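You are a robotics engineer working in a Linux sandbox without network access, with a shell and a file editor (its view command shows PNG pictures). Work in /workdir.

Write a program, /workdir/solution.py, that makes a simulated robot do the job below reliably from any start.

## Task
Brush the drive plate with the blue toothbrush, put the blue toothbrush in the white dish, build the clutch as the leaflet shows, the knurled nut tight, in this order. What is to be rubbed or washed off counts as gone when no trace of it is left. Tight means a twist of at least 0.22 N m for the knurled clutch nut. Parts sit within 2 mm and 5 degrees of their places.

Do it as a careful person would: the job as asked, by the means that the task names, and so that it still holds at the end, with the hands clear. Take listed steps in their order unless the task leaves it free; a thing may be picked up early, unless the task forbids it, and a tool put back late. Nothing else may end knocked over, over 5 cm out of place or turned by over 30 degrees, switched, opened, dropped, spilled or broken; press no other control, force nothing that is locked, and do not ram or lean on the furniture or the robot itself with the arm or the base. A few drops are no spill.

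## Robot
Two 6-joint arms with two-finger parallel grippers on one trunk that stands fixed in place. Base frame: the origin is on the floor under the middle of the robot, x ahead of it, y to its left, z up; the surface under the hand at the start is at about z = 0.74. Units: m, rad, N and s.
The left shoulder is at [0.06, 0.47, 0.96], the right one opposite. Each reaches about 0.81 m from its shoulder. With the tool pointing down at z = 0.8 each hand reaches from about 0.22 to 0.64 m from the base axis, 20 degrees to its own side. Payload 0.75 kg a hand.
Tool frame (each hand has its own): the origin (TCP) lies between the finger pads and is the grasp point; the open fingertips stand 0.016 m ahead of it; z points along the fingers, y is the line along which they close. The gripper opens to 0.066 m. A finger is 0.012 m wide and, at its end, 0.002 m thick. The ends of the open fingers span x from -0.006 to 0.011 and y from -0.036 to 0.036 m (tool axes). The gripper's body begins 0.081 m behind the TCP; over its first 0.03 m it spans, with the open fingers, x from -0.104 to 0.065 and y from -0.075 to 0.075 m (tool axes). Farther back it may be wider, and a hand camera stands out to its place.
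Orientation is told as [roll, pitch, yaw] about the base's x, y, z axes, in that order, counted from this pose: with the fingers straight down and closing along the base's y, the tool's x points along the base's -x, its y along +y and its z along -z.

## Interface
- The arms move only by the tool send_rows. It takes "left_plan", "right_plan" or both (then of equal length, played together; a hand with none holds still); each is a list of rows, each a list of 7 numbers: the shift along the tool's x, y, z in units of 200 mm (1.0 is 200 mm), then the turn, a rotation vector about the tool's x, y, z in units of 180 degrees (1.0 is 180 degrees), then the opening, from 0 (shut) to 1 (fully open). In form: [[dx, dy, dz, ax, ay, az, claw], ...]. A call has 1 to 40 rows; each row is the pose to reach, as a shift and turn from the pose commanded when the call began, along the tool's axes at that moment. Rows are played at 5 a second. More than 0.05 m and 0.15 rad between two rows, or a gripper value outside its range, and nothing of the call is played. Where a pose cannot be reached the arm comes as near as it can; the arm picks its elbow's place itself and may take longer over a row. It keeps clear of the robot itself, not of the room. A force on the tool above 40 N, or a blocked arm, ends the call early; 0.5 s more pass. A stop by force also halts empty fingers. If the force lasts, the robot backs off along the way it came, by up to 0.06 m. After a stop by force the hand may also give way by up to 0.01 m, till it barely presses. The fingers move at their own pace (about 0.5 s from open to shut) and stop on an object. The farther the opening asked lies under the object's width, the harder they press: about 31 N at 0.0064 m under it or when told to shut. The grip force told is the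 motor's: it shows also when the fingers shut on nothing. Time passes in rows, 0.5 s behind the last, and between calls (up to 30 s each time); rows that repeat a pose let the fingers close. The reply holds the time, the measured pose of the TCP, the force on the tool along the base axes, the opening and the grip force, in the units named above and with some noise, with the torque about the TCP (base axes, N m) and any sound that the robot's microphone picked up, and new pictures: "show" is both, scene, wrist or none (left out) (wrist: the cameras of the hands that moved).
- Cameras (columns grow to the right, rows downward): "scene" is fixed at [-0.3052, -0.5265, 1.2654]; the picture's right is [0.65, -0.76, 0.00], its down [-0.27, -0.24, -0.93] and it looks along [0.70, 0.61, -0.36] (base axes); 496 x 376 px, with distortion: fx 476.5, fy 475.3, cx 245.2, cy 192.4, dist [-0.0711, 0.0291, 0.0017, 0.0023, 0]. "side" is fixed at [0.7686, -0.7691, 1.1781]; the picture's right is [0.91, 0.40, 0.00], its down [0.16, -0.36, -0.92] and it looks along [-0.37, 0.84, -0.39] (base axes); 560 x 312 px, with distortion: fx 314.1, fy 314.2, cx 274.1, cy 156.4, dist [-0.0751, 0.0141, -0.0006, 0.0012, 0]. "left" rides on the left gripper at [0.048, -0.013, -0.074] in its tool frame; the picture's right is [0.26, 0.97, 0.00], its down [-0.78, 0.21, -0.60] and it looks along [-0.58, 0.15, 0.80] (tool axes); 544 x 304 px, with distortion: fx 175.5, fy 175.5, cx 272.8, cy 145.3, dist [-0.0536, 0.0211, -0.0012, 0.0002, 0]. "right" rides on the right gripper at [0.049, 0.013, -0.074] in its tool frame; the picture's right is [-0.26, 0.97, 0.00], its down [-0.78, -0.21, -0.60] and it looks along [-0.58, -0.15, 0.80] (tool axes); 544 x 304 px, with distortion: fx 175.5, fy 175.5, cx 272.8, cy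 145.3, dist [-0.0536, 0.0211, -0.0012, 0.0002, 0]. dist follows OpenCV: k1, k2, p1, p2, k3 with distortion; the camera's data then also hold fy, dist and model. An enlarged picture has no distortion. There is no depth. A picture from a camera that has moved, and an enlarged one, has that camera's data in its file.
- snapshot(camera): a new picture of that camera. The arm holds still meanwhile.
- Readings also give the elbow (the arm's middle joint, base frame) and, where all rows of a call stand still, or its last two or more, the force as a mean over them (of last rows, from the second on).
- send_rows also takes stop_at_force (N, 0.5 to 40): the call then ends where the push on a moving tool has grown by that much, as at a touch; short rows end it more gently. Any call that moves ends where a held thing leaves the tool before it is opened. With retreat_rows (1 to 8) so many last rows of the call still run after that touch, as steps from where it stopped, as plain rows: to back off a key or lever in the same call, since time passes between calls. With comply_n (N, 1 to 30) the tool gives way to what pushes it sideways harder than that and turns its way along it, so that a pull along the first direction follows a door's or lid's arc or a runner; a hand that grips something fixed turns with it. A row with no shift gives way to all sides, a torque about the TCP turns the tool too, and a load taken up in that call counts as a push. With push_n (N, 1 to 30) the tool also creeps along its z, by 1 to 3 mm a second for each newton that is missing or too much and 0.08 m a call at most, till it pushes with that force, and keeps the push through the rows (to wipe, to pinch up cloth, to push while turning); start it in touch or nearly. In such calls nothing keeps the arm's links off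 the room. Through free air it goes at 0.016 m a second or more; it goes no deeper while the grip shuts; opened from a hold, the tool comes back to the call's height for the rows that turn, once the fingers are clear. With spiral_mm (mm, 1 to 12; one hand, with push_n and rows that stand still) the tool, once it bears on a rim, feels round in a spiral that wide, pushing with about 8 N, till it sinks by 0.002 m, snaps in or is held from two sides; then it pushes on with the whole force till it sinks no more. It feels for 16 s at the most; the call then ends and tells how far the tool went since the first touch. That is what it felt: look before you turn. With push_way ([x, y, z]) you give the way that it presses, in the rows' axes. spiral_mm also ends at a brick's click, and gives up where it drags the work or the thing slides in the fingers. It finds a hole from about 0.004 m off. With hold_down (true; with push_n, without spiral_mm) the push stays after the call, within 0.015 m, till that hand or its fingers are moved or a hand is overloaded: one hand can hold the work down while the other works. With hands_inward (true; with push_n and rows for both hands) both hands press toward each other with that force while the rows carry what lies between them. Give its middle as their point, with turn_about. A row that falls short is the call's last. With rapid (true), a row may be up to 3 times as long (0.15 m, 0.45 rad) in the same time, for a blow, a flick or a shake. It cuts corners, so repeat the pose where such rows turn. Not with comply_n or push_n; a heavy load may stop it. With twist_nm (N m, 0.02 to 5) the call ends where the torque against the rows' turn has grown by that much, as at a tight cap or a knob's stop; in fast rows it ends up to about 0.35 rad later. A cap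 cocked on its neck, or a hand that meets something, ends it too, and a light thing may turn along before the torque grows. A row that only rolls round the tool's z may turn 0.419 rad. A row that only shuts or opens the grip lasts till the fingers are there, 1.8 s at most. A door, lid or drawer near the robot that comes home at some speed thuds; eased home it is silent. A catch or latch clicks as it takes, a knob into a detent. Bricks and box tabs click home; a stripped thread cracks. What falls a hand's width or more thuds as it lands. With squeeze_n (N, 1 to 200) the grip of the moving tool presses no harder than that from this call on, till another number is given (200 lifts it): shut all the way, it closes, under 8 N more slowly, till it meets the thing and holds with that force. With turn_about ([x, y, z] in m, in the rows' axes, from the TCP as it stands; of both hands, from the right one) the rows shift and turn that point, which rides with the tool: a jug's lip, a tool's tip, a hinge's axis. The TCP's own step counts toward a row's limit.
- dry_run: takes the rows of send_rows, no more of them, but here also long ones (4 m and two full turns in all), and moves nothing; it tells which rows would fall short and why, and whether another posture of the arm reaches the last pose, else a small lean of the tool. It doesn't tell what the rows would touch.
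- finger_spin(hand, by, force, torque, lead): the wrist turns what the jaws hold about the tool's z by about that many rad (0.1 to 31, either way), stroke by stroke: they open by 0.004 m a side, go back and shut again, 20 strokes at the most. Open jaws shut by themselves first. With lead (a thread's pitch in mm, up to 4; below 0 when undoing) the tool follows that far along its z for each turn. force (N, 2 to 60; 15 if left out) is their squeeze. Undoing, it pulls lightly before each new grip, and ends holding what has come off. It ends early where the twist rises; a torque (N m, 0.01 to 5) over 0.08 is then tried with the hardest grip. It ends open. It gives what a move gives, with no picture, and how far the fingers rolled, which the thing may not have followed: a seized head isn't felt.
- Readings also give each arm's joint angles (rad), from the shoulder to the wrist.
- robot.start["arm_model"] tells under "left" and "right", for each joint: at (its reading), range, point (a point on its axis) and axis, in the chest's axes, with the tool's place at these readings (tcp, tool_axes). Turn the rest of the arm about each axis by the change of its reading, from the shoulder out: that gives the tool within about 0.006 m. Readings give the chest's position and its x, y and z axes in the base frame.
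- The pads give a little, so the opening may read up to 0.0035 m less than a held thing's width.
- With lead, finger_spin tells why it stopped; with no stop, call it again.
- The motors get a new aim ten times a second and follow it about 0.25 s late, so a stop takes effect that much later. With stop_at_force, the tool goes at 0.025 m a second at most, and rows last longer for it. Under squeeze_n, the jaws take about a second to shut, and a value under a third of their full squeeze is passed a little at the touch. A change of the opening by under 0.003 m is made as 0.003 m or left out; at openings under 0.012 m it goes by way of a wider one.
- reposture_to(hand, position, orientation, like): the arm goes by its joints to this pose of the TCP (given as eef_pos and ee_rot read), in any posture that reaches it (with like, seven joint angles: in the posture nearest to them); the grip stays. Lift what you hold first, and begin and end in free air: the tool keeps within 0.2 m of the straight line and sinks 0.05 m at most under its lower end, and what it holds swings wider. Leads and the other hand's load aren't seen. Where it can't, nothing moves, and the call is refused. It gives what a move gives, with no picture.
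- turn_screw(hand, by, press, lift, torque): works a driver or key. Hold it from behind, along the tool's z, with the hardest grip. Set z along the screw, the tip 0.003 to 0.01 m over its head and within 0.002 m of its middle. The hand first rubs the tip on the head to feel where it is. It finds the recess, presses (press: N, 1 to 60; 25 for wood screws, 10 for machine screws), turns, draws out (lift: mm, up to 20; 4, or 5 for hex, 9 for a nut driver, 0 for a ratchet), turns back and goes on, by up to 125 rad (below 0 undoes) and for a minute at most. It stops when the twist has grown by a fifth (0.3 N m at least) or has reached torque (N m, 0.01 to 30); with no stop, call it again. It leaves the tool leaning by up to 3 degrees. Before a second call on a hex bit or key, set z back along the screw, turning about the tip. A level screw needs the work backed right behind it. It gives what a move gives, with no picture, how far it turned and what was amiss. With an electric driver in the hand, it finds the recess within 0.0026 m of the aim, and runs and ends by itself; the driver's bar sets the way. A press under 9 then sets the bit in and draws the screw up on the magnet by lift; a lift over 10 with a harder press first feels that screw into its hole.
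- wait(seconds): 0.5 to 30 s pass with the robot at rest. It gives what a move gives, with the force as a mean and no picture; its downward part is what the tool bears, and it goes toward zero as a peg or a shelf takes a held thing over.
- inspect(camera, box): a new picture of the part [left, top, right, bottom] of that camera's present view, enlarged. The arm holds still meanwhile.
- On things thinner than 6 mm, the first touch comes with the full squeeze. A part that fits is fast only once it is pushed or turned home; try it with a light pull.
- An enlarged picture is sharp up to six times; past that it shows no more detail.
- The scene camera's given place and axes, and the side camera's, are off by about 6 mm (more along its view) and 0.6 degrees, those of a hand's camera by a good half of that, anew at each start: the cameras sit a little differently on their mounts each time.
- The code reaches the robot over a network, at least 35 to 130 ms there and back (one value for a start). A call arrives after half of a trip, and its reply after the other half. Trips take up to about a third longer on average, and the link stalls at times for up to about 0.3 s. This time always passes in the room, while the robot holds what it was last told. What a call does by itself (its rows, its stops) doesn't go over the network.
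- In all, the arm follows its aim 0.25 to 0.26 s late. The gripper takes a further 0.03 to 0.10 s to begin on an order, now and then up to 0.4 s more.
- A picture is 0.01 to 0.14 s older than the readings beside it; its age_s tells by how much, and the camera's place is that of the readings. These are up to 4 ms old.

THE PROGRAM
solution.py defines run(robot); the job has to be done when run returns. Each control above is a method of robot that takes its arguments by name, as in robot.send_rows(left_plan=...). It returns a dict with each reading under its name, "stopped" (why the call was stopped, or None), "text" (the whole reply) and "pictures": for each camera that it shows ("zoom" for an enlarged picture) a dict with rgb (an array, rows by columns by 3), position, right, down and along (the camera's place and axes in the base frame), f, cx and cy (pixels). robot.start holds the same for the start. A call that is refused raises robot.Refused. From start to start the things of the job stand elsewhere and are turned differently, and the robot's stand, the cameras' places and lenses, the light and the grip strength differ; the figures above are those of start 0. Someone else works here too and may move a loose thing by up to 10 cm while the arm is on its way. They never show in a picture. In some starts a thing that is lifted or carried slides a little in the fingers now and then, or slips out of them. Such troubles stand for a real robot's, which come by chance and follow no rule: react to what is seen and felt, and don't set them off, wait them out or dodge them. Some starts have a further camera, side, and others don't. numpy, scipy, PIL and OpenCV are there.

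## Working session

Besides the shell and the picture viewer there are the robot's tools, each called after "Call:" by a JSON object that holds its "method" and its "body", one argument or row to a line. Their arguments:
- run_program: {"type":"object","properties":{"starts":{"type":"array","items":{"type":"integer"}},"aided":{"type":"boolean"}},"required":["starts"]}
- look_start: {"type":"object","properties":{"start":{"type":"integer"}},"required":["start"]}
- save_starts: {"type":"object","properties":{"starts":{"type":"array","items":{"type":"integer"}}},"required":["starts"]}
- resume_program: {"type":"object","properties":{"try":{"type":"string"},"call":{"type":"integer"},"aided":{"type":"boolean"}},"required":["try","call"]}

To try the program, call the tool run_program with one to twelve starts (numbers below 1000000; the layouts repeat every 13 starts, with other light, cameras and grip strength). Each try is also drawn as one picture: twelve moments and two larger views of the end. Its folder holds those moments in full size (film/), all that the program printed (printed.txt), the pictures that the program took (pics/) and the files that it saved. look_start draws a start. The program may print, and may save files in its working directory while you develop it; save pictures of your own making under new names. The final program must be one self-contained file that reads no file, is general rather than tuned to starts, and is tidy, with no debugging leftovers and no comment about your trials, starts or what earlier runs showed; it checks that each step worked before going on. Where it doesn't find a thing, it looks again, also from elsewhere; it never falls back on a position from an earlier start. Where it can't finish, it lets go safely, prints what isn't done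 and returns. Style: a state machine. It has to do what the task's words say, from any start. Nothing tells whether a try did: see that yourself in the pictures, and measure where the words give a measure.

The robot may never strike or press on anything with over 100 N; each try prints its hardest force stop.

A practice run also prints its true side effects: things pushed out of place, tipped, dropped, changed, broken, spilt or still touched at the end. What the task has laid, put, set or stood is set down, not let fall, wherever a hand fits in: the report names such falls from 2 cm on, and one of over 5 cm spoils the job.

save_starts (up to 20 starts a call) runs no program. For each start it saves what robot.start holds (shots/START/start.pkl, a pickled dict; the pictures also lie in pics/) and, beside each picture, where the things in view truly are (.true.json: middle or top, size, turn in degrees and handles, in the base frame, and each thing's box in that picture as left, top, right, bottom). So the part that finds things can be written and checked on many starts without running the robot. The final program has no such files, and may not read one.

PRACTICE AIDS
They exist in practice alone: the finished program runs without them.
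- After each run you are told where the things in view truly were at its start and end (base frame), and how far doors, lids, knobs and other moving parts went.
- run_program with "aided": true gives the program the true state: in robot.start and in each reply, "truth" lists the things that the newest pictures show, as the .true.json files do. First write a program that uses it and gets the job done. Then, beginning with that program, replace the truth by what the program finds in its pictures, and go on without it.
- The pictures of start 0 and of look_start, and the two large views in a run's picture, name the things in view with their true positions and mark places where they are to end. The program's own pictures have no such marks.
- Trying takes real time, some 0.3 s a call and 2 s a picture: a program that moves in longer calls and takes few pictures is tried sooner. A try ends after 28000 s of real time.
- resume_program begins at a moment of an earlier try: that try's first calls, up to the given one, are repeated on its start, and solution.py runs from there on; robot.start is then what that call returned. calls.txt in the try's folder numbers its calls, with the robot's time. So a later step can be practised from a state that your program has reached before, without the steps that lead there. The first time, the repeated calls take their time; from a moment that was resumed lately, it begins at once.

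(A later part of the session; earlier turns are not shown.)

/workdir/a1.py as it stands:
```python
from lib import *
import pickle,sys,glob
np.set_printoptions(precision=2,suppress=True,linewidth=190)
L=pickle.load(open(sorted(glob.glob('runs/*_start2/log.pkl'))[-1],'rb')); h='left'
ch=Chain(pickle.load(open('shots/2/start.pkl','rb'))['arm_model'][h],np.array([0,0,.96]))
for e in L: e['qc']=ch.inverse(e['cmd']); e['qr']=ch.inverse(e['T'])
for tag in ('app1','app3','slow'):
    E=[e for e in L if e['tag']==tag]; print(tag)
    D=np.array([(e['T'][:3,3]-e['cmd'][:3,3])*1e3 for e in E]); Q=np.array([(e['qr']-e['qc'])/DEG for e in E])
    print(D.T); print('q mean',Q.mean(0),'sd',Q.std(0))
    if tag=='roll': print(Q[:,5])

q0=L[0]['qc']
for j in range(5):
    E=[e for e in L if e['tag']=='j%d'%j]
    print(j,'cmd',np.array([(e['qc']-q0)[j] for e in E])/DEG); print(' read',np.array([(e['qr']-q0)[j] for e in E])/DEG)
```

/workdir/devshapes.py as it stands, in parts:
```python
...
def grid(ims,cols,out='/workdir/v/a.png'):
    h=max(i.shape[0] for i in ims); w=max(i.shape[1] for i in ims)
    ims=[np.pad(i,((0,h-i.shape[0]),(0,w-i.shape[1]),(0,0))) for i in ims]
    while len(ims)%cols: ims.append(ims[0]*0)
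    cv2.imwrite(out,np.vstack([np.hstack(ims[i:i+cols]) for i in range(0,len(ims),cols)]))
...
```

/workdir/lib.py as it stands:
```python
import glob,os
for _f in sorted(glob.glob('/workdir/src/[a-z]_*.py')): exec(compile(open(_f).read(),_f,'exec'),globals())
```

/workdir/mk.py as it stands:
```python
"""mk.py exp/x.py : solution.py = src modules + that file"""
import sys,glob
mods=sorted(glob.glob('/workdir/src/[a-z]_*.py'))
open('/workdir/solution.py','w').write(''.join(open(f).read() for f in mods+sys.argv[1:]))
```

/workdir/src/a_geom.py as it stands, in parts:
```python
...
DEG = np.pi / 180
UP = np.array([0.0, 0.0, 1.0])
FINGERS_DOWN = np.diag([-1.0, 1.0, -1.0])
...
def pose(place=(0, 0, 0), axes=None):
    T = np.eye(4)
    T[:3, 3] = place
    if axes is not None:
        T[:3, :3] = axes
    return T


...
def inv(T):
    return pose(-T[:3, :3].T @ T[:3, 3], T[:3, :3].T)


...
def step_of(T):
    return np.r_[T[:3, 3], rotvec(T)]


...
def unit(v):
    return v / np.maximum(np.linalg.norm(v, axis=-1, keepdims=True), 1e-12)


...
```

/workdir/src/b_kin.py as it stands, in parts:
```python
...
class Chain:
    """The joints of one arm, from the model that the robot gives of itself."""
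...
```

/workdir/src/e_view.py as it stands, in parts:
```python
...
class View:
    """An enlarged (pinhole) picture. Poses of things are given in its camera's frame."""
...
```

Call:
{"method": "run_program", "body": {
  "starts": [2],
  "aided": true
}}

```text
start 2: the program ran to its end; ended at 212 s after 186 calls; force stops 0; side effects: none; picture: runs/010_start2/film.png
truly, at the start (base frame, m): blue toothbrush middle [0.462, -0.114, 0.755], turned -8.0 degrees; drive plate middle [0.371, 0.003, 0.757], turned -89.0 degrees; brush dish top [0.495, -0.28, 0.744], turned -87.0 degrees; friction disc middle [0.539, 0.347, 0.756], turned -101.0 degrees; steel disc middle [0.545, -0.008, 0.755], turned -91.0 degrees; friction disc middle [0.556, 0.535, 0.756], turned -97.0 degrees; clutch spring middle [0.316, 0.533, 0.751], turned 36.0 degrees; clutch spring middle [0.382, 0.44, 0.751], turned 0.0 degrees; clutch spring middle [0.549, 0.113, 0.751], turned -105.0 degrees; clutch spring middle [0.286, 0.372, 0.751], turned -103.0 degrees; clutch spring middle [0.434, 0.36, 0.751], turned 1.0 degrees; clutch spring middle [0.38, 0.307, 0.751], turned -161.0 degrees; clutch spring middle [0.359, 0.647, 0.751], turned -68.0 degrees; spring cover middle [0.283, 0.278, 0.746], turned -120.0 degrees; knurled clutch nut middle [0.275, 0.129, 0.747], turned 34.0 degrees; brush rest middle [0.441, -0.111, 0.748], turned -8.0 degrees
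truly, at the end (base frame, m): blue toothbrush middle [0.462, -0.114, 0.755], turned -8.0 degrees; drive plate middle [0.371, 0.003, 0.757], turned -89.0 degrees; brush dish top [0.495, -0.28, 0.744], turned -87.0 degrees; friction disc middle [0.539, 0.347, 0.756], turned -101.0 degrees; steel disc middle [0.545, -0.008, 0.755], turned -91.0 degrees; friction disc middle [0.556, 0.535, 0.756], turned -97.0 degrees; clutch spring middle [0.316, 0.533, 0.751], turned 36.0 degrees; clutch spring middle [0.382, 0.44, 0.751], turned 0.0 degrees; clutch spring middle [0.549, 0.113, 0.751], turned -105.0 degrees; clutch spring middle [0.286, 0.372, 0.751], turned -103.0 degrees; clutch spring middle [0.434, 0.36, 0.751], turned 1.0 degrees; clutch spring middle [0.38, 0.307, 0.751], turned -161.0 degrees; clutch spring middle [0.359, 0.647, 0.751], turned -68.0 degrees; spring cover middle [0.283, 0.278, 0.746], turned -120.0 degrees; knurled clutch nut middle [0.275, 0.129, 0.747], turned 34.0 degrees; wooden rest middle [0.545, -0.008, 0.747], turned -91.0 degrees
```

```bash
cd /workdir; python3 a1.py
```

```text
app1
[[ 0.7  0.8  1.  -0.1  0.3  0.6 -0.1  0.6 -0.2  0.6  0.4  0.8  0.5  0.5  0.  -0.1]
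 [ 0.   1.2  1.   1.1  0.9  0.9  1.5  0.9  1.3  0.7  0.6  1.2  1.1  0.2  1.2  0.9]
 [ 0.7  0.8  0.9  0.5  1.7  0.9  0.6  0.4  1.2  1.1  0.8  0.3 -0.5  0.6  0.3  0.5]]
q mean [-0.16  0.1  -0.32  0.15  0.41 -0.36] sd [0.03 0.13 0.23 0.07 0.16 0.12]
app3
[[-0.1  0.3  0.5 -0.6  0.   0.3  1.2 -0.5  0.   0.   0.5  0.2  0.2  0.3  1.9  0. ]
 [ 1.3  1.   0.4  0.9  0.7  0.9  0.6 -0.4  0.1  1.   0.2  1.7  1.1  1.3  0.5  1. ]
 [ 1.3  0.5  0.7  0.5  0.7  1.   1.   0.7  0.6  0.7  0.5  0.9  0.1  1.1 -0.1  0.4]]
q mean [-0.14  0.07 -0.26  0.17  0.36 -0.27] sd [0.06 0.13 0.2  0.09 0.14 0.14]
slow
[[ 0.1  0.4  0.3  0.1  0.7  0.4  0.7  0.2  0.4  0.2  0.1  0.2 -0.2 -0.4 -0.1 -0.2]
 [ 0.2  0.1  0.1 -0.1  0.  -0.3 -0.9 -0.3  0.  -0.2 -0.3 -0.3  0.  -0.2  0.1 -0.2]
 [-3.1 -2.9 -2.5 -2.1 -1.8 -1.5 -0.9 -3.7 -3.3 -2.9 -2.5 -2.1 -2.8 -2.5 -2.  -1.5]]
q mean [-0.1   0.59 -0.62  0.28  0.5  -0.31] sd [0.02 0.1  0.22 0.06 0.2  0.13]
0 cmd [-0.    0.06  0.12  0.18  0.24  0.3   0.36  0.42  0.36  0.3   0.24  0.18  0.12  0.06 -0.   -0.06 -0.12 -0.18 -0.24 -0.3  -0.36 -0.42 -0.48 -0.54 -0.6 ]
 read [ 0.13  0.1   0.08  0.1   0.08  0.17  0.2   0.22  0.22  0.18  0.21  0.21  0.2   0.17  0.14  0.06  0.05 -0.06 -0.13 -0.19 -0.22 -0.28 -0.3  -0.44 -0.66]
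1 cmd [-0.02  0.04  0.1   0.16  0.22  0.28  0.34  0.4   0.26  0.12 -0.02 -0.16 -0.3  -0.44 -0.58 -0.72 -0.86 -1.   -1.14 -1.28 -1.42 -1.56 -1.7  -1.84 -1.98]
 read [-0.17 -0.02  0.15  0.15  0.17  0.17  0.17  0.18  0.18  0.29  0.22  0.25  0.29  0.3   0.29  0.23  0.22  0.19  0.08  0.08  0.13 -0.23 -0.23 -0.31 -0.87]
2 cmd [ 0.03  0.09  0.15  0.21  0.27  0.33  0.39  0.45  0.37  0.29  0.21  0.13  0.05 -0.03 -0.11 -0.19 -0.27 -0.35 -0.43 -0.51 -0.59 -0.67 -0.75 -0.83 -0.91]
 read [ 0.07  0.13  0.48  0.49  0.36  0.53  0.88  0.79  0.8   0.69  0.76  0.74  0.48  0.47  0.43  0.15  0.21  0.12  0.08 -0.15 -0.26 -0.2  -0.19 -0.2  -0.17]
3 cmd [-0.    0.06  0.12  0.18  0.24  0.3   0.36  0.42  0.36  0.3   0.24  0.18  0.12  0.06 -0.   -0.06 -0.12 -0.18 -0.24 -0.3  -0.36 -0.42 -0.48 -0.54 -0.6 ]
 read [ 0.13  0.18  0.3   0.3   0.42  0.42  0.53  0.53  0.54  0.42  0.3   0.42  0.36  0.24  0.3   0.13  0.13  0.01  0.01 -0.11 -0.11 -0.17 -0.17 -0.28 -0.28]
4 cmd [-0.01  0.05  0.11  0.17  0.23  0.29  0.35  0.41  0.35  0.29  0.23  0.17  0.11  0.05 -0.01 -0.07 -0.13 -0.19 -0.25 -0.31 -0.37 -0.43 -0.49 -0.55 -0.62]
 read [-0.32 -0.36 -0.37 -0.35  0.4   0.4   0.2   0.07  0.08  0.01 -0.18 -0.4  -0.29 -0.32 -0.45 -0.32 -0.37 -0.68 -0.69 -0.68 -0.68 -0.85 -0.84 -0.88 -0.87]
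```

```bash
cd /workdir
python3 t3.py 2>&1 | tail -12; python3 - <<'E'
import pickle,numpy as np
F=pickle.load(open('/workdir/fit3.pkl','rb')); print({k:round(float(v),2) for k,v in F[0].items()})
R=pickle.load(open('/workdir/fit2.pkl','rb'))
for n in R: print(n,{k:round(float(v),2) for k,v in R[n][0].items()})
E
```

```text
 [ 0.    7.53  3.11  0.19 -0.16  0.  ]
 [ 0.    7.59  3.17  0.1  -0.15  0.  ]]
joints rms mm [1.11 0.8  0.72] deg [0.25 0.2  0.2 ] 
  dq [-1.    0.23 -0.63  2.59  1.4  -1.81] m [ 0. -0. -0.] [ 0. -0. -0.] b [0. 0. 0.] [0. 0. 0.] c deg/Nm [0. 0. 0. 0. 0. 0.] [0.4693 0.1691]
jm rms mm [0.37 0.4  0.67] deg [0.18 0.17 0.08] 
  dq [-1.11 -0.   -0.35  2.73  1.15 -2.05] m [0.1 0.5 0.9] [0.07 0.33 0.28] b [-0.  0. -0.] [-0.  0. -0.] c deg/Nm [ 0. -0. -0.  0. -0.  0.] [0.4698 0.17  ]
jmb rms mm [0.3  0.25 0.56] deg [0.16 0.16 0.09] 
  dq [-0.86 -0.02 -0.26  2.79  1.22 -1.77] m [-0.1  0.5  0.4] [0.04 0.31 0.26] b [ 3.5  0.7 -0.6] [-0.08 -0.09 -0.06] c deg/Nm [-0. -0. -0. -0. -0. -0.] [0.4698 0.1699]
jmg rms mm [0.32 0.37 0.55] deg [0.16 0.2  0.07] 
  dq [-1.13  0.74 -0.45  2.76  1.07 -2.08] m [ 0.1  1.2 -0.2] [0.   0.33 0.28] b [ 0. -0. -0.] [-0. -0. -0.] c deg/Nm [-0.   -0.07 -0.03 -0.58 -0.78 -0.  ] [0.4706 0.1696]
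jmbg rms mm [0.25 0.25 0.53] deg [0.15 0.16 0.08] 
  dq [-0.97  0.23 -0.18  2.78  1.12 -1.86] m [-0.   1.1 -0.6] [-0.    0.32  0.27] b [ 4.5 -1.1 -1. ] [-0.15 -0.16 -0.09] c deg/Nm [ 0.   -0.02  0.01 -0.23 -0.88 -0.01] [0.4703 0.17  ]
{'half': 70.0, 'bz': 10.15, 'bb': 0.0, 'bolt': 59.7, 'boltr': 5.39, 'boltz': 15.33, 'fr': 52.09, 'fz0': 41.25, 'fz1': 46.44, 'hr': 29.91, 'hz': 55.75, 'nr': 25.57, 'nw': 8.2, 'sr': 8.05, 'sz': 90.0, 'tr': 5.8, 'tz': 103.62, 'ttr': 5.03, 'kw': 3.63, 'kr': 9.86, 'kz': 68.0}
jig {'half': 70.0, 'bz': 8.0, 'bb': -1.27, 'bolt': 59.6, 'boltr': 5.46, 'boltz': 13.12, 'fr': 52.11, 'fz0': 43.0, 'fz1': 44.18, 'hr': 29.77, 'hz': 53.63, 'nr': 25.56, 'nw': 8.08, 'sr': 8.0, 'sz': 91.0, 'tr': 5.9, 'tz': 101.77, 'ttr': 5.0, 'kw': 3.05, 'kr': 10.13, 'kz': 69.0}
friction {'ro': 50.0, 'ri': 31.08, 't': 4.0, 'tr': 55.08, 'tw': 12.1, 'tz': 2.98}
steel {'ro': 50.0, 'ri': 30.33, 't': 2.0, 'tr': 26.56, 'tw': 6.17, 'ph': 0.0}
cover {'ro': 47.0, 't': 3.06, 'br': 20.75, 'bi': 14.27, 'h': 13.0}
nut {'ro': 18.74, 'ri': 6.57, 'h': 14.0}
spring {'ro': 6.0, 'ri': 4.0, 'h': 23.15, 'wr': 6.04}
plate {'ro': 55.39, 'z0': 6.02, 'z1': 4.52, 'tr': 60.82, 'ti': 53.21, 'tw': 13.73, 'tz': 6.89, 'hp': 37.5, 'hr': 6.17, 'hph': 1.35, 'ip': 49.99, 'ir': 3.22, 'iph': 0.15, 'br': 12.12, 'bi': 9.58, 'h': 34.0}
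```

```bash
cd /workdir; cat > p1.py <<'E'
from devshapes import *
import pickle
from scipy.optimize import least_squares
L=pickle.load(open('runs/007_start2/log.pkl','rb')); E=[e for e in L if e['tag']=='plate']; vs=[View(e['pic']) for e in E]
ims=[cv2.resize(v.rgb[:,:,::-1],None,fx=1.5,fy=1.5,interpolation=cv2.INTER_CUBIC) for v in vs]
L6=pickle.load(open('runs/006_start2/log.pkl','rb')); E6=[e for e in L6 if e['tag']=='plate']
L5=pickle.load(open('runs/005_start8/log.pkl','rb')); print([(e['tag'],e['cam']) for e in L5])
ims=[cv2.resize(e['pic']['rgb'][:,:,::-1],None,fx=1.4,fy=1.4,interpolation=cv2.INTER_CUBIC)[:,100:660] for e in E6]
grid(ims,3)
E
python3 p1.py
```

```text
[('jig', 'scene'), ('cover', 'scene'), ('steel', 'scene'), ('brush', 'scene'), ('brush', 'scene'), ('nut', 'scene'), ('finger', 'scene'), ('hand', 'scene'), ('finger', 'scene'), ('hand', 'scene'), ('finger', 'scene'), ('hand', 'scene')]
```

View /workdir/v/a.png

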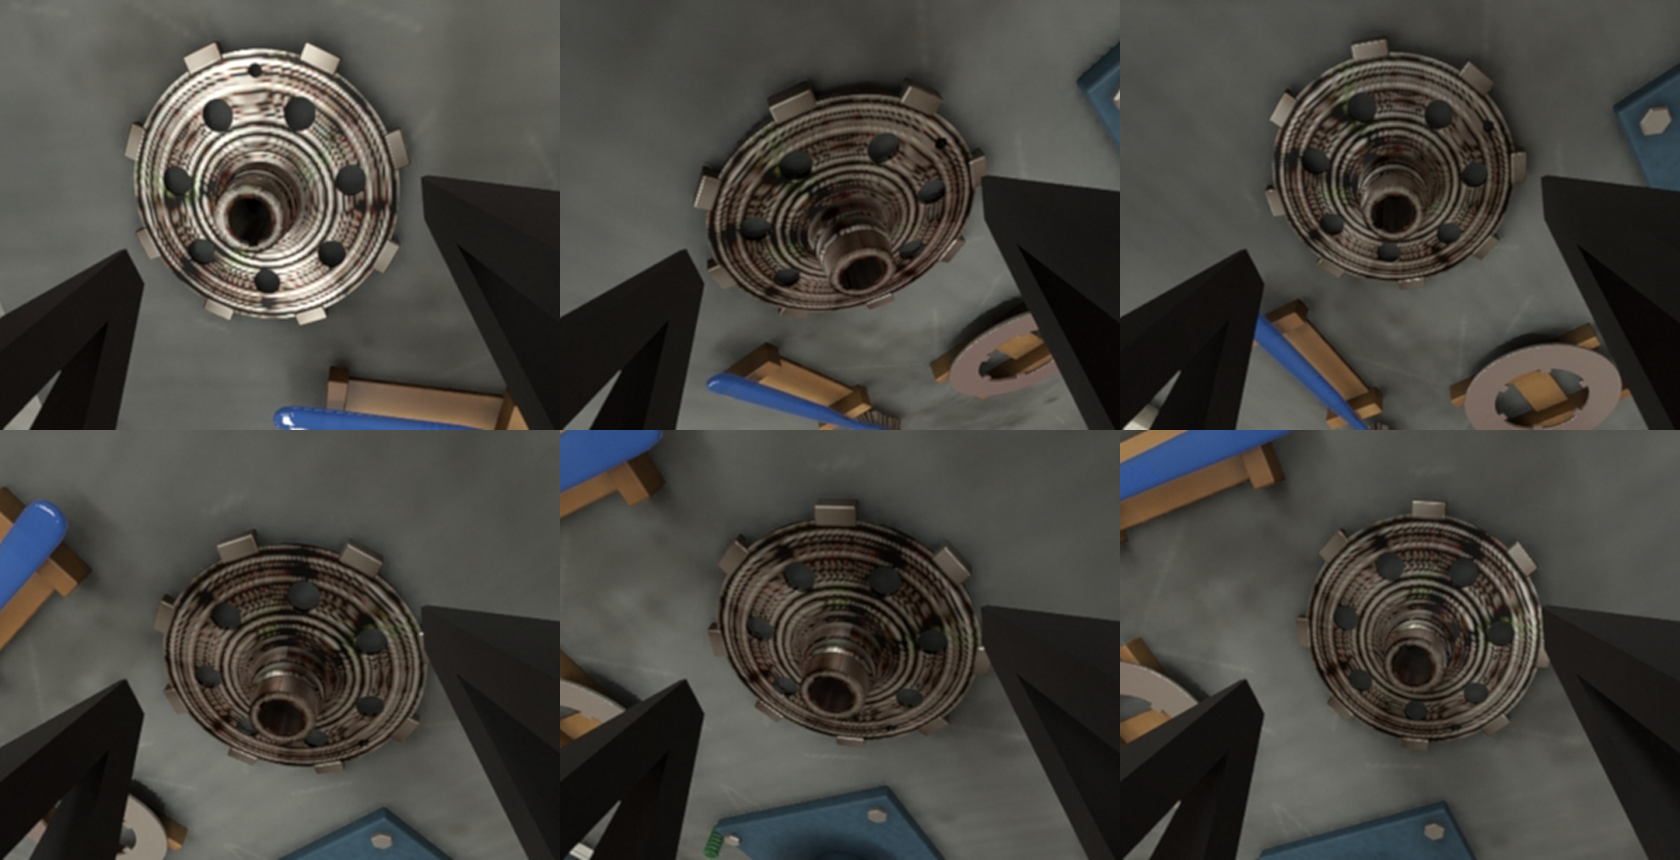

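```bash
cd /workdir; cat >> a1.py <<'E'
print()
u=unit(np.array([.44,-.32,0])); v=np.cross(UP,u)
for tag in('slow','j4','j2'):
    E=[e for e in L if e['tag']==tag][:14]; print(tag)
    for e in E: print((np.array(e['q'])[Chain.JOINTS]-q0)/DEG,(e['qc']-q0)/DEG,np.array([u,v,UP])@(e['T'][:3,3]-L[0]['cmd'][:3,3])*1e3,e['F'][:3]@u,e['F'][2])
E
python3 a1.py | tail -46 | cut -c1-150
```

```text
slow
[-0.1   0.37 -1.99  0.29  2.17 -0.41] [ 0.   -0.33 -1.32  0.    1.65 -0.  ] [-0.04  0.22  6.9 ] 2.6100119084330173 1.6
[-0.1   0.37 -1.94  0.29  2.17 -0.41] [ 0.   -0.32 -1.26  0.    1.58 -0.  ] [0.26 0.32 6.7 ] 2.5953076159911412 0.2
[-0.1   0.32 -1.94  0.17  2.17 -0.24] [ 0.   -0.31 -1.21  0.    1.52 -0.  ] [0.18 0.26 6.7 ] 0.23526867907001847 0.0
[-0.1   0.32 -1.94  0.29  2.17 -0.24] [ 0.   -0.3  -1.15  0.    1.45 -0.  ] [ 0.14 -0.02  6.7 ] 2.0438966494207853 1.1
[-0.1   0.32 -1.94  0.17  2.05 -0.24] [ 0.   -0.28 -1.1   0.    1.38 -0.  ] [0.57 0.41 6.6 ] 2.2203481587232994 -0.3
[-0.1   0.32 -1.94  0.29  2.05 -0.24] [ 0.   -0.27 -1.04  0.    1.32 -0.  ] [ 0.5  -0.01  6.5 ] 2.286517474711742 0.7
[-0.1   0.32 -1.94  0.4   1.88 -0.52] [ 0.   -0.26 -0.99  0.    1.25 -0.  ] [ 1.1  -0.32  6.7 ] 3.1761271674452494 2.0
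[-0.1   0.32 -1.31  0.29  1.25 -0.24] [ 0.   -0.25 -0.94  0.    1.18 -0.  ] [ 0.34 -0.12  3.5 ] 5.286193132854477 1.2
[-0.1   0.32 -1.25  0.17  1.25 -0.24] [ 0.   -0.23 -0.88  0.    1.12 -0.  ] [0.32 0.24 3.5 ] 1.6762893383738815 0.1
[-0.1   0.32 -1.25  0.29  1.25 -0.24] [ 0.   -0.22 -0.83  0.    1.05 -0.  ] [ 0.28 -0.04  3.5 ] 1.2866255886641635 0.5
[-0.1   0.32 -1.25  0.29  1.25 -0.41] [ 0.   -0.21 -0.78  0.    0.98 -0.  ] [ 0.26 -0.18  3.5 ] 1.1542869566872782 0.3
[-0.1   0.32 -1.25  0.29  1.25 -0.29] [ 0.   -0.19 -0.72  0.    0.92 -0.  ] [ 0.34 -0.12  3.5 ] 2.0438966494207853 1.1
[-0.1   0.32 -1.02  0.29  1.19 -0.41] [ 0.   -0.18 -0.67  0.    0.85 -0.  ] [-0.16 -0.12  2.4 ] 6.403719358437065 1.8
[-0.1   0.32 -1.02  0.29  1.19 -0.41] [ 0.   -0.17 -0.62  0.    0.79 -0.  ] [-0.21 -0.4   2.3 ] -4.595091388086298 -1.2
j4
[-0.05 -0.09  0.87  0.17 -0.35 -0.52] [-0.   -0.02  0.03 -0.   -0.01 -0.01] [-2.49 -0.32 -3.6 ] 3.7054816953527907 -0.2
[-0.05 -0.09  0.87  0.17 -0.35 -0.24] [-0.   -0.02  0.03 -0.    0.05 -0.01] [-2.53 -0.6  -3.7 ] 2.962914927038045 0.7
[-0.05 -0.09  0.87  0.29 -0.35 -0.24] [-0.   -0.02  0.03 -0.    0.11 -0.01] [-2.67 -0.58 -3.6 ] 3.529030186050277 0.3
[-0.05 -0.09  0.87  0.17 -0.35 -0.12] [-0.   -0.02  0.03 -0.    0.17 -0.01] [-2.52 -0.1  -3.7 ] 3.7642988651202955 1.1
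[-0.05 -0.09  0.7   0.17  0.28 -0.29] [-0.   -0.02  0.03 -0.    0.23 -0.01] [-3.68 -0.21 -2.5 ] -6.528705844193012 -1.5
[-0.05 -0.09  0.7   0.17  0.28 -0.52] [-0.   -0.02  0.03 -0.    0.29 -0.01] [-3.65 -0.43 -2.5 ] -3.3452265305268245 -0.4
[-0.05 -0.09  0.7   0.29  0.28 -0.24] [-0.   -0.02  0.03 -0.    0.35 -0.01] [-3.61 -0.65 -2.5 ] 3.9628068130856233 1.1
[-0.05 -0.09  0.7   0.17  0.05 -0.24] [-0.   -0.02  0.03 -0.    0.41 -0.01] [-3.18 -0.21 -2.7 ] 4.506865633435041 0.8
[-0.05 -0.09  0.76  0.17  0.05 -0.29] [-0.   -0.02  0.03 -0.    0.35 -0.01] [-3.07 -0.37 -2.8 ] 3.448156577619958 1.7
[-0.05 -0.09  0.76  0.17 -0.01 -0.52] [-0.   -0.02  0.03 -0.    0.29 -0.01] [-3.25 -0.63 -3.  ] 3.801059596224986 1.2
[-0.05 -0.09  0.76  0.29 -0.12 -0.24] [-0.   -0.02  0.03 -0.    0.23 -0.01] [-3.07 -0.87 -3.1 ] 3.7422424264574814 1.0
[-0.05 -0.09  0.76  0.29 -0.35 -0.29] [-0.   -0.02  0.03 -0.    0.17 -0.01] [-2.55 -0.74 -3.3 ] 4.102497591283447 0.5
[-0.05 -0.09  0.87  0.29 -0.35 -0.64] [-0.   -0.02  0.03 -0.    0.11 -0.01] [-2.05 -0.75 -3.3 ] 3.3599308229687015 0.6
[-0.05 -0.09  0.87  0.29 -0.35 -0.64] [-0.   -0.02  0.03 -0.    0.05 -0.01] [-2.11 -0.67 -3.4 ] 2.1615309889557945 0.8
j2
[-0.05 -0.2  -0.05  0.17  0.05 -0.41] [-0.   -0.02  0.03 -0.   -0.01 -0.01] [-0.16 -0.12  1.7 ] 2.477673276456132 2.0
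[-0.05 -0.2   0.07  0.17  0.05 -0.24] [-0.   -0.02  0.09 -0.   -0.01 -0.01] [-0.24 -0.18  1.5 ] 2.6982376630842744 1.8
[-0.05 -0.2   0.36  0.17 -0.12 -0.24] [-0.   -0.02  0.15 -0.   -0.01 -0.01] [-1.18 -0.24 -0.7 ] 1.1763433953500924 0.7
[-0.05 -0.2   0.47  0.17 -0.12 -0.41] [-0.   -0.02  0.21 -0.   -0.01 -0.01] [-1.18 -0.24 -0.8 ] 0.6028759901169224 -0.2
[-0.05 -0.2   0.47  0.17 -0.12 -0.24] [-0.   -0.02  0.27 -0.   -0.01 -0.01] [-1.26 -0.3  -1.  ] -0.5146502354656654 -0.3
[-0.05 -0.2   0.47  0.17 -0.12 -0.41] [-0.   -0.02  0.33 -0.   -0.01 -0.01] [-1.4  -0.28 -1.1 ] 0.16909936308157575 -0.1
[-0.05 -0.2   0.76  0.17 -0.24 -0.29] [-0.   -0.02  0.39 -0.   -0.01 -0.01] [-2.52 -0.1  -2.6 ] -0.36025516482596576 0.2
[-0.05 -0.09  0.76  0.17 -0.12 -0.52] [-0.   -0.02  0.45 -0.   -0.01 -0.01] [-2.74 -0.14 -2.6 ] -1.6615850459320054 0.0
[-0.05 -0.09  0.76  0.17 -0.12 -0.24] [-0.   -0.02  0.37 -0.   -0.01 -0.01] [-2.9  -0.26 -2.8 ] 4.617147826749112 1.3
[-0.05 -0.09  0.76  0.29  0.16 -0.24] [-0.   -0.02  0.29 -0.   -0.01 -0.01] [-3.55 -0.73 -2.5 ] -1.1028219331407114 1.1
[-0.05 -0.09  0.76  0.17  0.05 -0.41] [-0.   -0.02  0.21 -0.   -0.01 -0.01] [-3.31 -0.55 -2.5 ] -1.985079479653281 0.7
[-0.05 -0.09  0.7   0.17  0.05 -0.12] [-0.   -0.02  0.13 -0.   -0.01 -0.01] [-3.26 -0.27 -2.5 ] -0.4558330656981608 0.0
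[-0.05 -0.09  0.47  0.17  0.16 -0.12] [-0.   -0.02  0.05 -0.   -0.01 -0.01] [-2.49 -0.32 -1.1 ] -0.39701589593065617 0.0
[-0.05 -0.09  0.47  0.29  0.16 -0.52] [-0.   -0.02 -0.03 -0.   -0.01 -0.01] [-2.45 -0.54 -1.1 ] -2.404151814246751 -0.3
```

```bash
cd /workdir; python3 - <<'E'
from lib import *
import pickle
np.set_printoptions(precision=4,suppress=True,linewidth=170)
for h in('left','right'):
    Ms=[]
    for s in range(13):
        st=pickle.load(open(f'shots/{s}/start.pkl','rb')); T=pose(st[h+'_eef_pos'],Rotation.from_euler('xyz',st[h+'_ee_rot']).as_matrix()@FINGERS_DOWN)
        p=st['pictures'][h]; Ms.append(np.r_[step_of(inv(T)@View(p).told),p['f'],p['cx'],p['cy'],p['rgb'].shape[:2],p['dist'][:2]])
    Ms=np.array(Ms); print(h,Ms.mean(0),'\n',Ms.std(0),'\n',Ms.min(0)[6:],Ms.max(0)[6:])
L=pickle.load(open('runs/007_start2/log.pkl','rb'))
for e in L[:2]+L[16:20]: print(e['box'],{k:v for k,v in e['pic'].items() if k!='rgb'})
print(pickle.load(open(f'shots/2/start.pkl','rb'))['pictures']['right'].keys(),{k:v for k,v in pickle.load(open(f'shots/2/start.pkl','rb'))['pictures']['right'].items() if k!='rgb'})
E
```

```text
left [  0.0486  -0.0128  -0.0737  -0.5437  -0.4183   1.2639 175.5    272.8    145.3    304.     544.      -0.0536   0.0211] 
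 [0.0003 0.0003 0.0001 0.0007 0.0009 0.0009 0.     0.     0.     0.     0.     0.     0.    ] 
 [175.5    272.8    145.3    304.     544.      -0.0536   0.0211] [175.5    272.8    145.3    304.     544.      -0.0536   0.0211]
right [  0.0484   0.0129  -0.074   -0.4481  -0.5822   1.7592 175.5    272.8    145.3    304.     544.      -0.0536   0.0211] 
 [0.0005 0.0005 0.0001 0.0011 0.0007 0.0013 0.     0.     0.     0.     0.     0.     0.    ] 
 [175.5    272.8    145.3    304.     544.      -0.0536   0.0211] [175.5    272.8    145.3    304.     544.      -0.0536   0.0211]
[0.0, 0.0, 544.0, 304.0] {'position': array([ 0.4232, -0.2535,  0.8955]), 'right': array([ 0.2533,  0.9668, -0.0351]), 'down': array([ 0.8669, -0.2108,  0.4517]), 'along': array([ 0.4292, -0.1449, -0.8915]), 'f': 172.1, 'cx': 272.8, 'cy': 146.0, 'age_s': 0.069}
[194.28571428571428, 81.57142857142857, 349.7142857142857, 168.42857142857144] {'position': array([ 0.4232, -0.2535,  0.8955]), 'right': array([ 0.2533,  0.9668, -0.0351]), 'down': array([ 0.8669, -0.2108,  0.4517]), 'along': array([ 0.4292, -0.1449, -0.8915]), 'f': 606.6, 'cx': 276.7, 'cy': 226.5, 'age_s': 0.086}
[172.0, 67.0, 308.0, 143.0] {'position': array([0.3473, 0.0044, 0.9532]), 'right': array([ 0.2408,  0.9653, -0.1012]), 'down': array([ 0.952 , -0.2147,  0.2181]), 'along': array([ 0.1889, -0.1488, -0.9707]), 'f': 688.2, 'cx': 404.4, 'cy': 314.8, 'age_s': 0.085}
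[232.0, 67.0, 368.0, 143.0] {'position': array([0.3472, 0.0045, 0.9532]), 'right': array([ 0.2407,  0.9654, -0.101 ]), 'down': array([ 0.9521, -0.2148,  0.2176]), 'along': array([ 0.1885, -0.1485, -0.9708]), 'f': 689.5, 'cx': 162.1, 'cy': 314.7, 'age_s': 0.068}
[172.0, 112.0, 308.0, 188.0] {'position': array([0.3472, 0.0045, 0.9532]), 'right': array([ 0.2407,  0.9654, -0.1008]), 'down': array([ 0.9522, -0.2148,  0.2174]), 'along': array([ 0.1883, -0.1484, -0.9709]), 'f': 690.8, 'cx': 404.5, 'cy': 134.2, 'age_s': 0.085}
[232.0, 112.0, 368.0, 188.0] {'position': array([0.3472, 0.0045, 0.9532]), 'right': array([ 0.2407,  0.9654, -0.1008]), 'down': array([ 0.9522, -0.2148,  0.2173]), 'along': array([ 0.1882, -0.1482, -0.9709]), 'f': 692.6, 'cx': 161.8, 'cy': 134.1, 'age_s': 0.068}
dict_keys(['position', 'right', 'down', 'along', 'f', 'cx', 'cy', 'fy', 'dist', 'model', 'age_s', 'rgb']) {'position': array([ 0.2855, -0.103 ,  1.0694]), 'right': array([ 0.2502,  0.9681, -0.0107]), 'down': array([ 0.7829, -0.1957,  0.5905]), 'along': array([ 0.5697, -0.1561, -0.807 ]), 'f': 175.5, 'cx': 272.8, 'cy': 145.3, 'fy': 175.5, 'dist': array([-0.0536,  0.0211, -0.0012,  0.0002,  0.    ]), 'model': 'radial', 'age_s': 0.084}
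```

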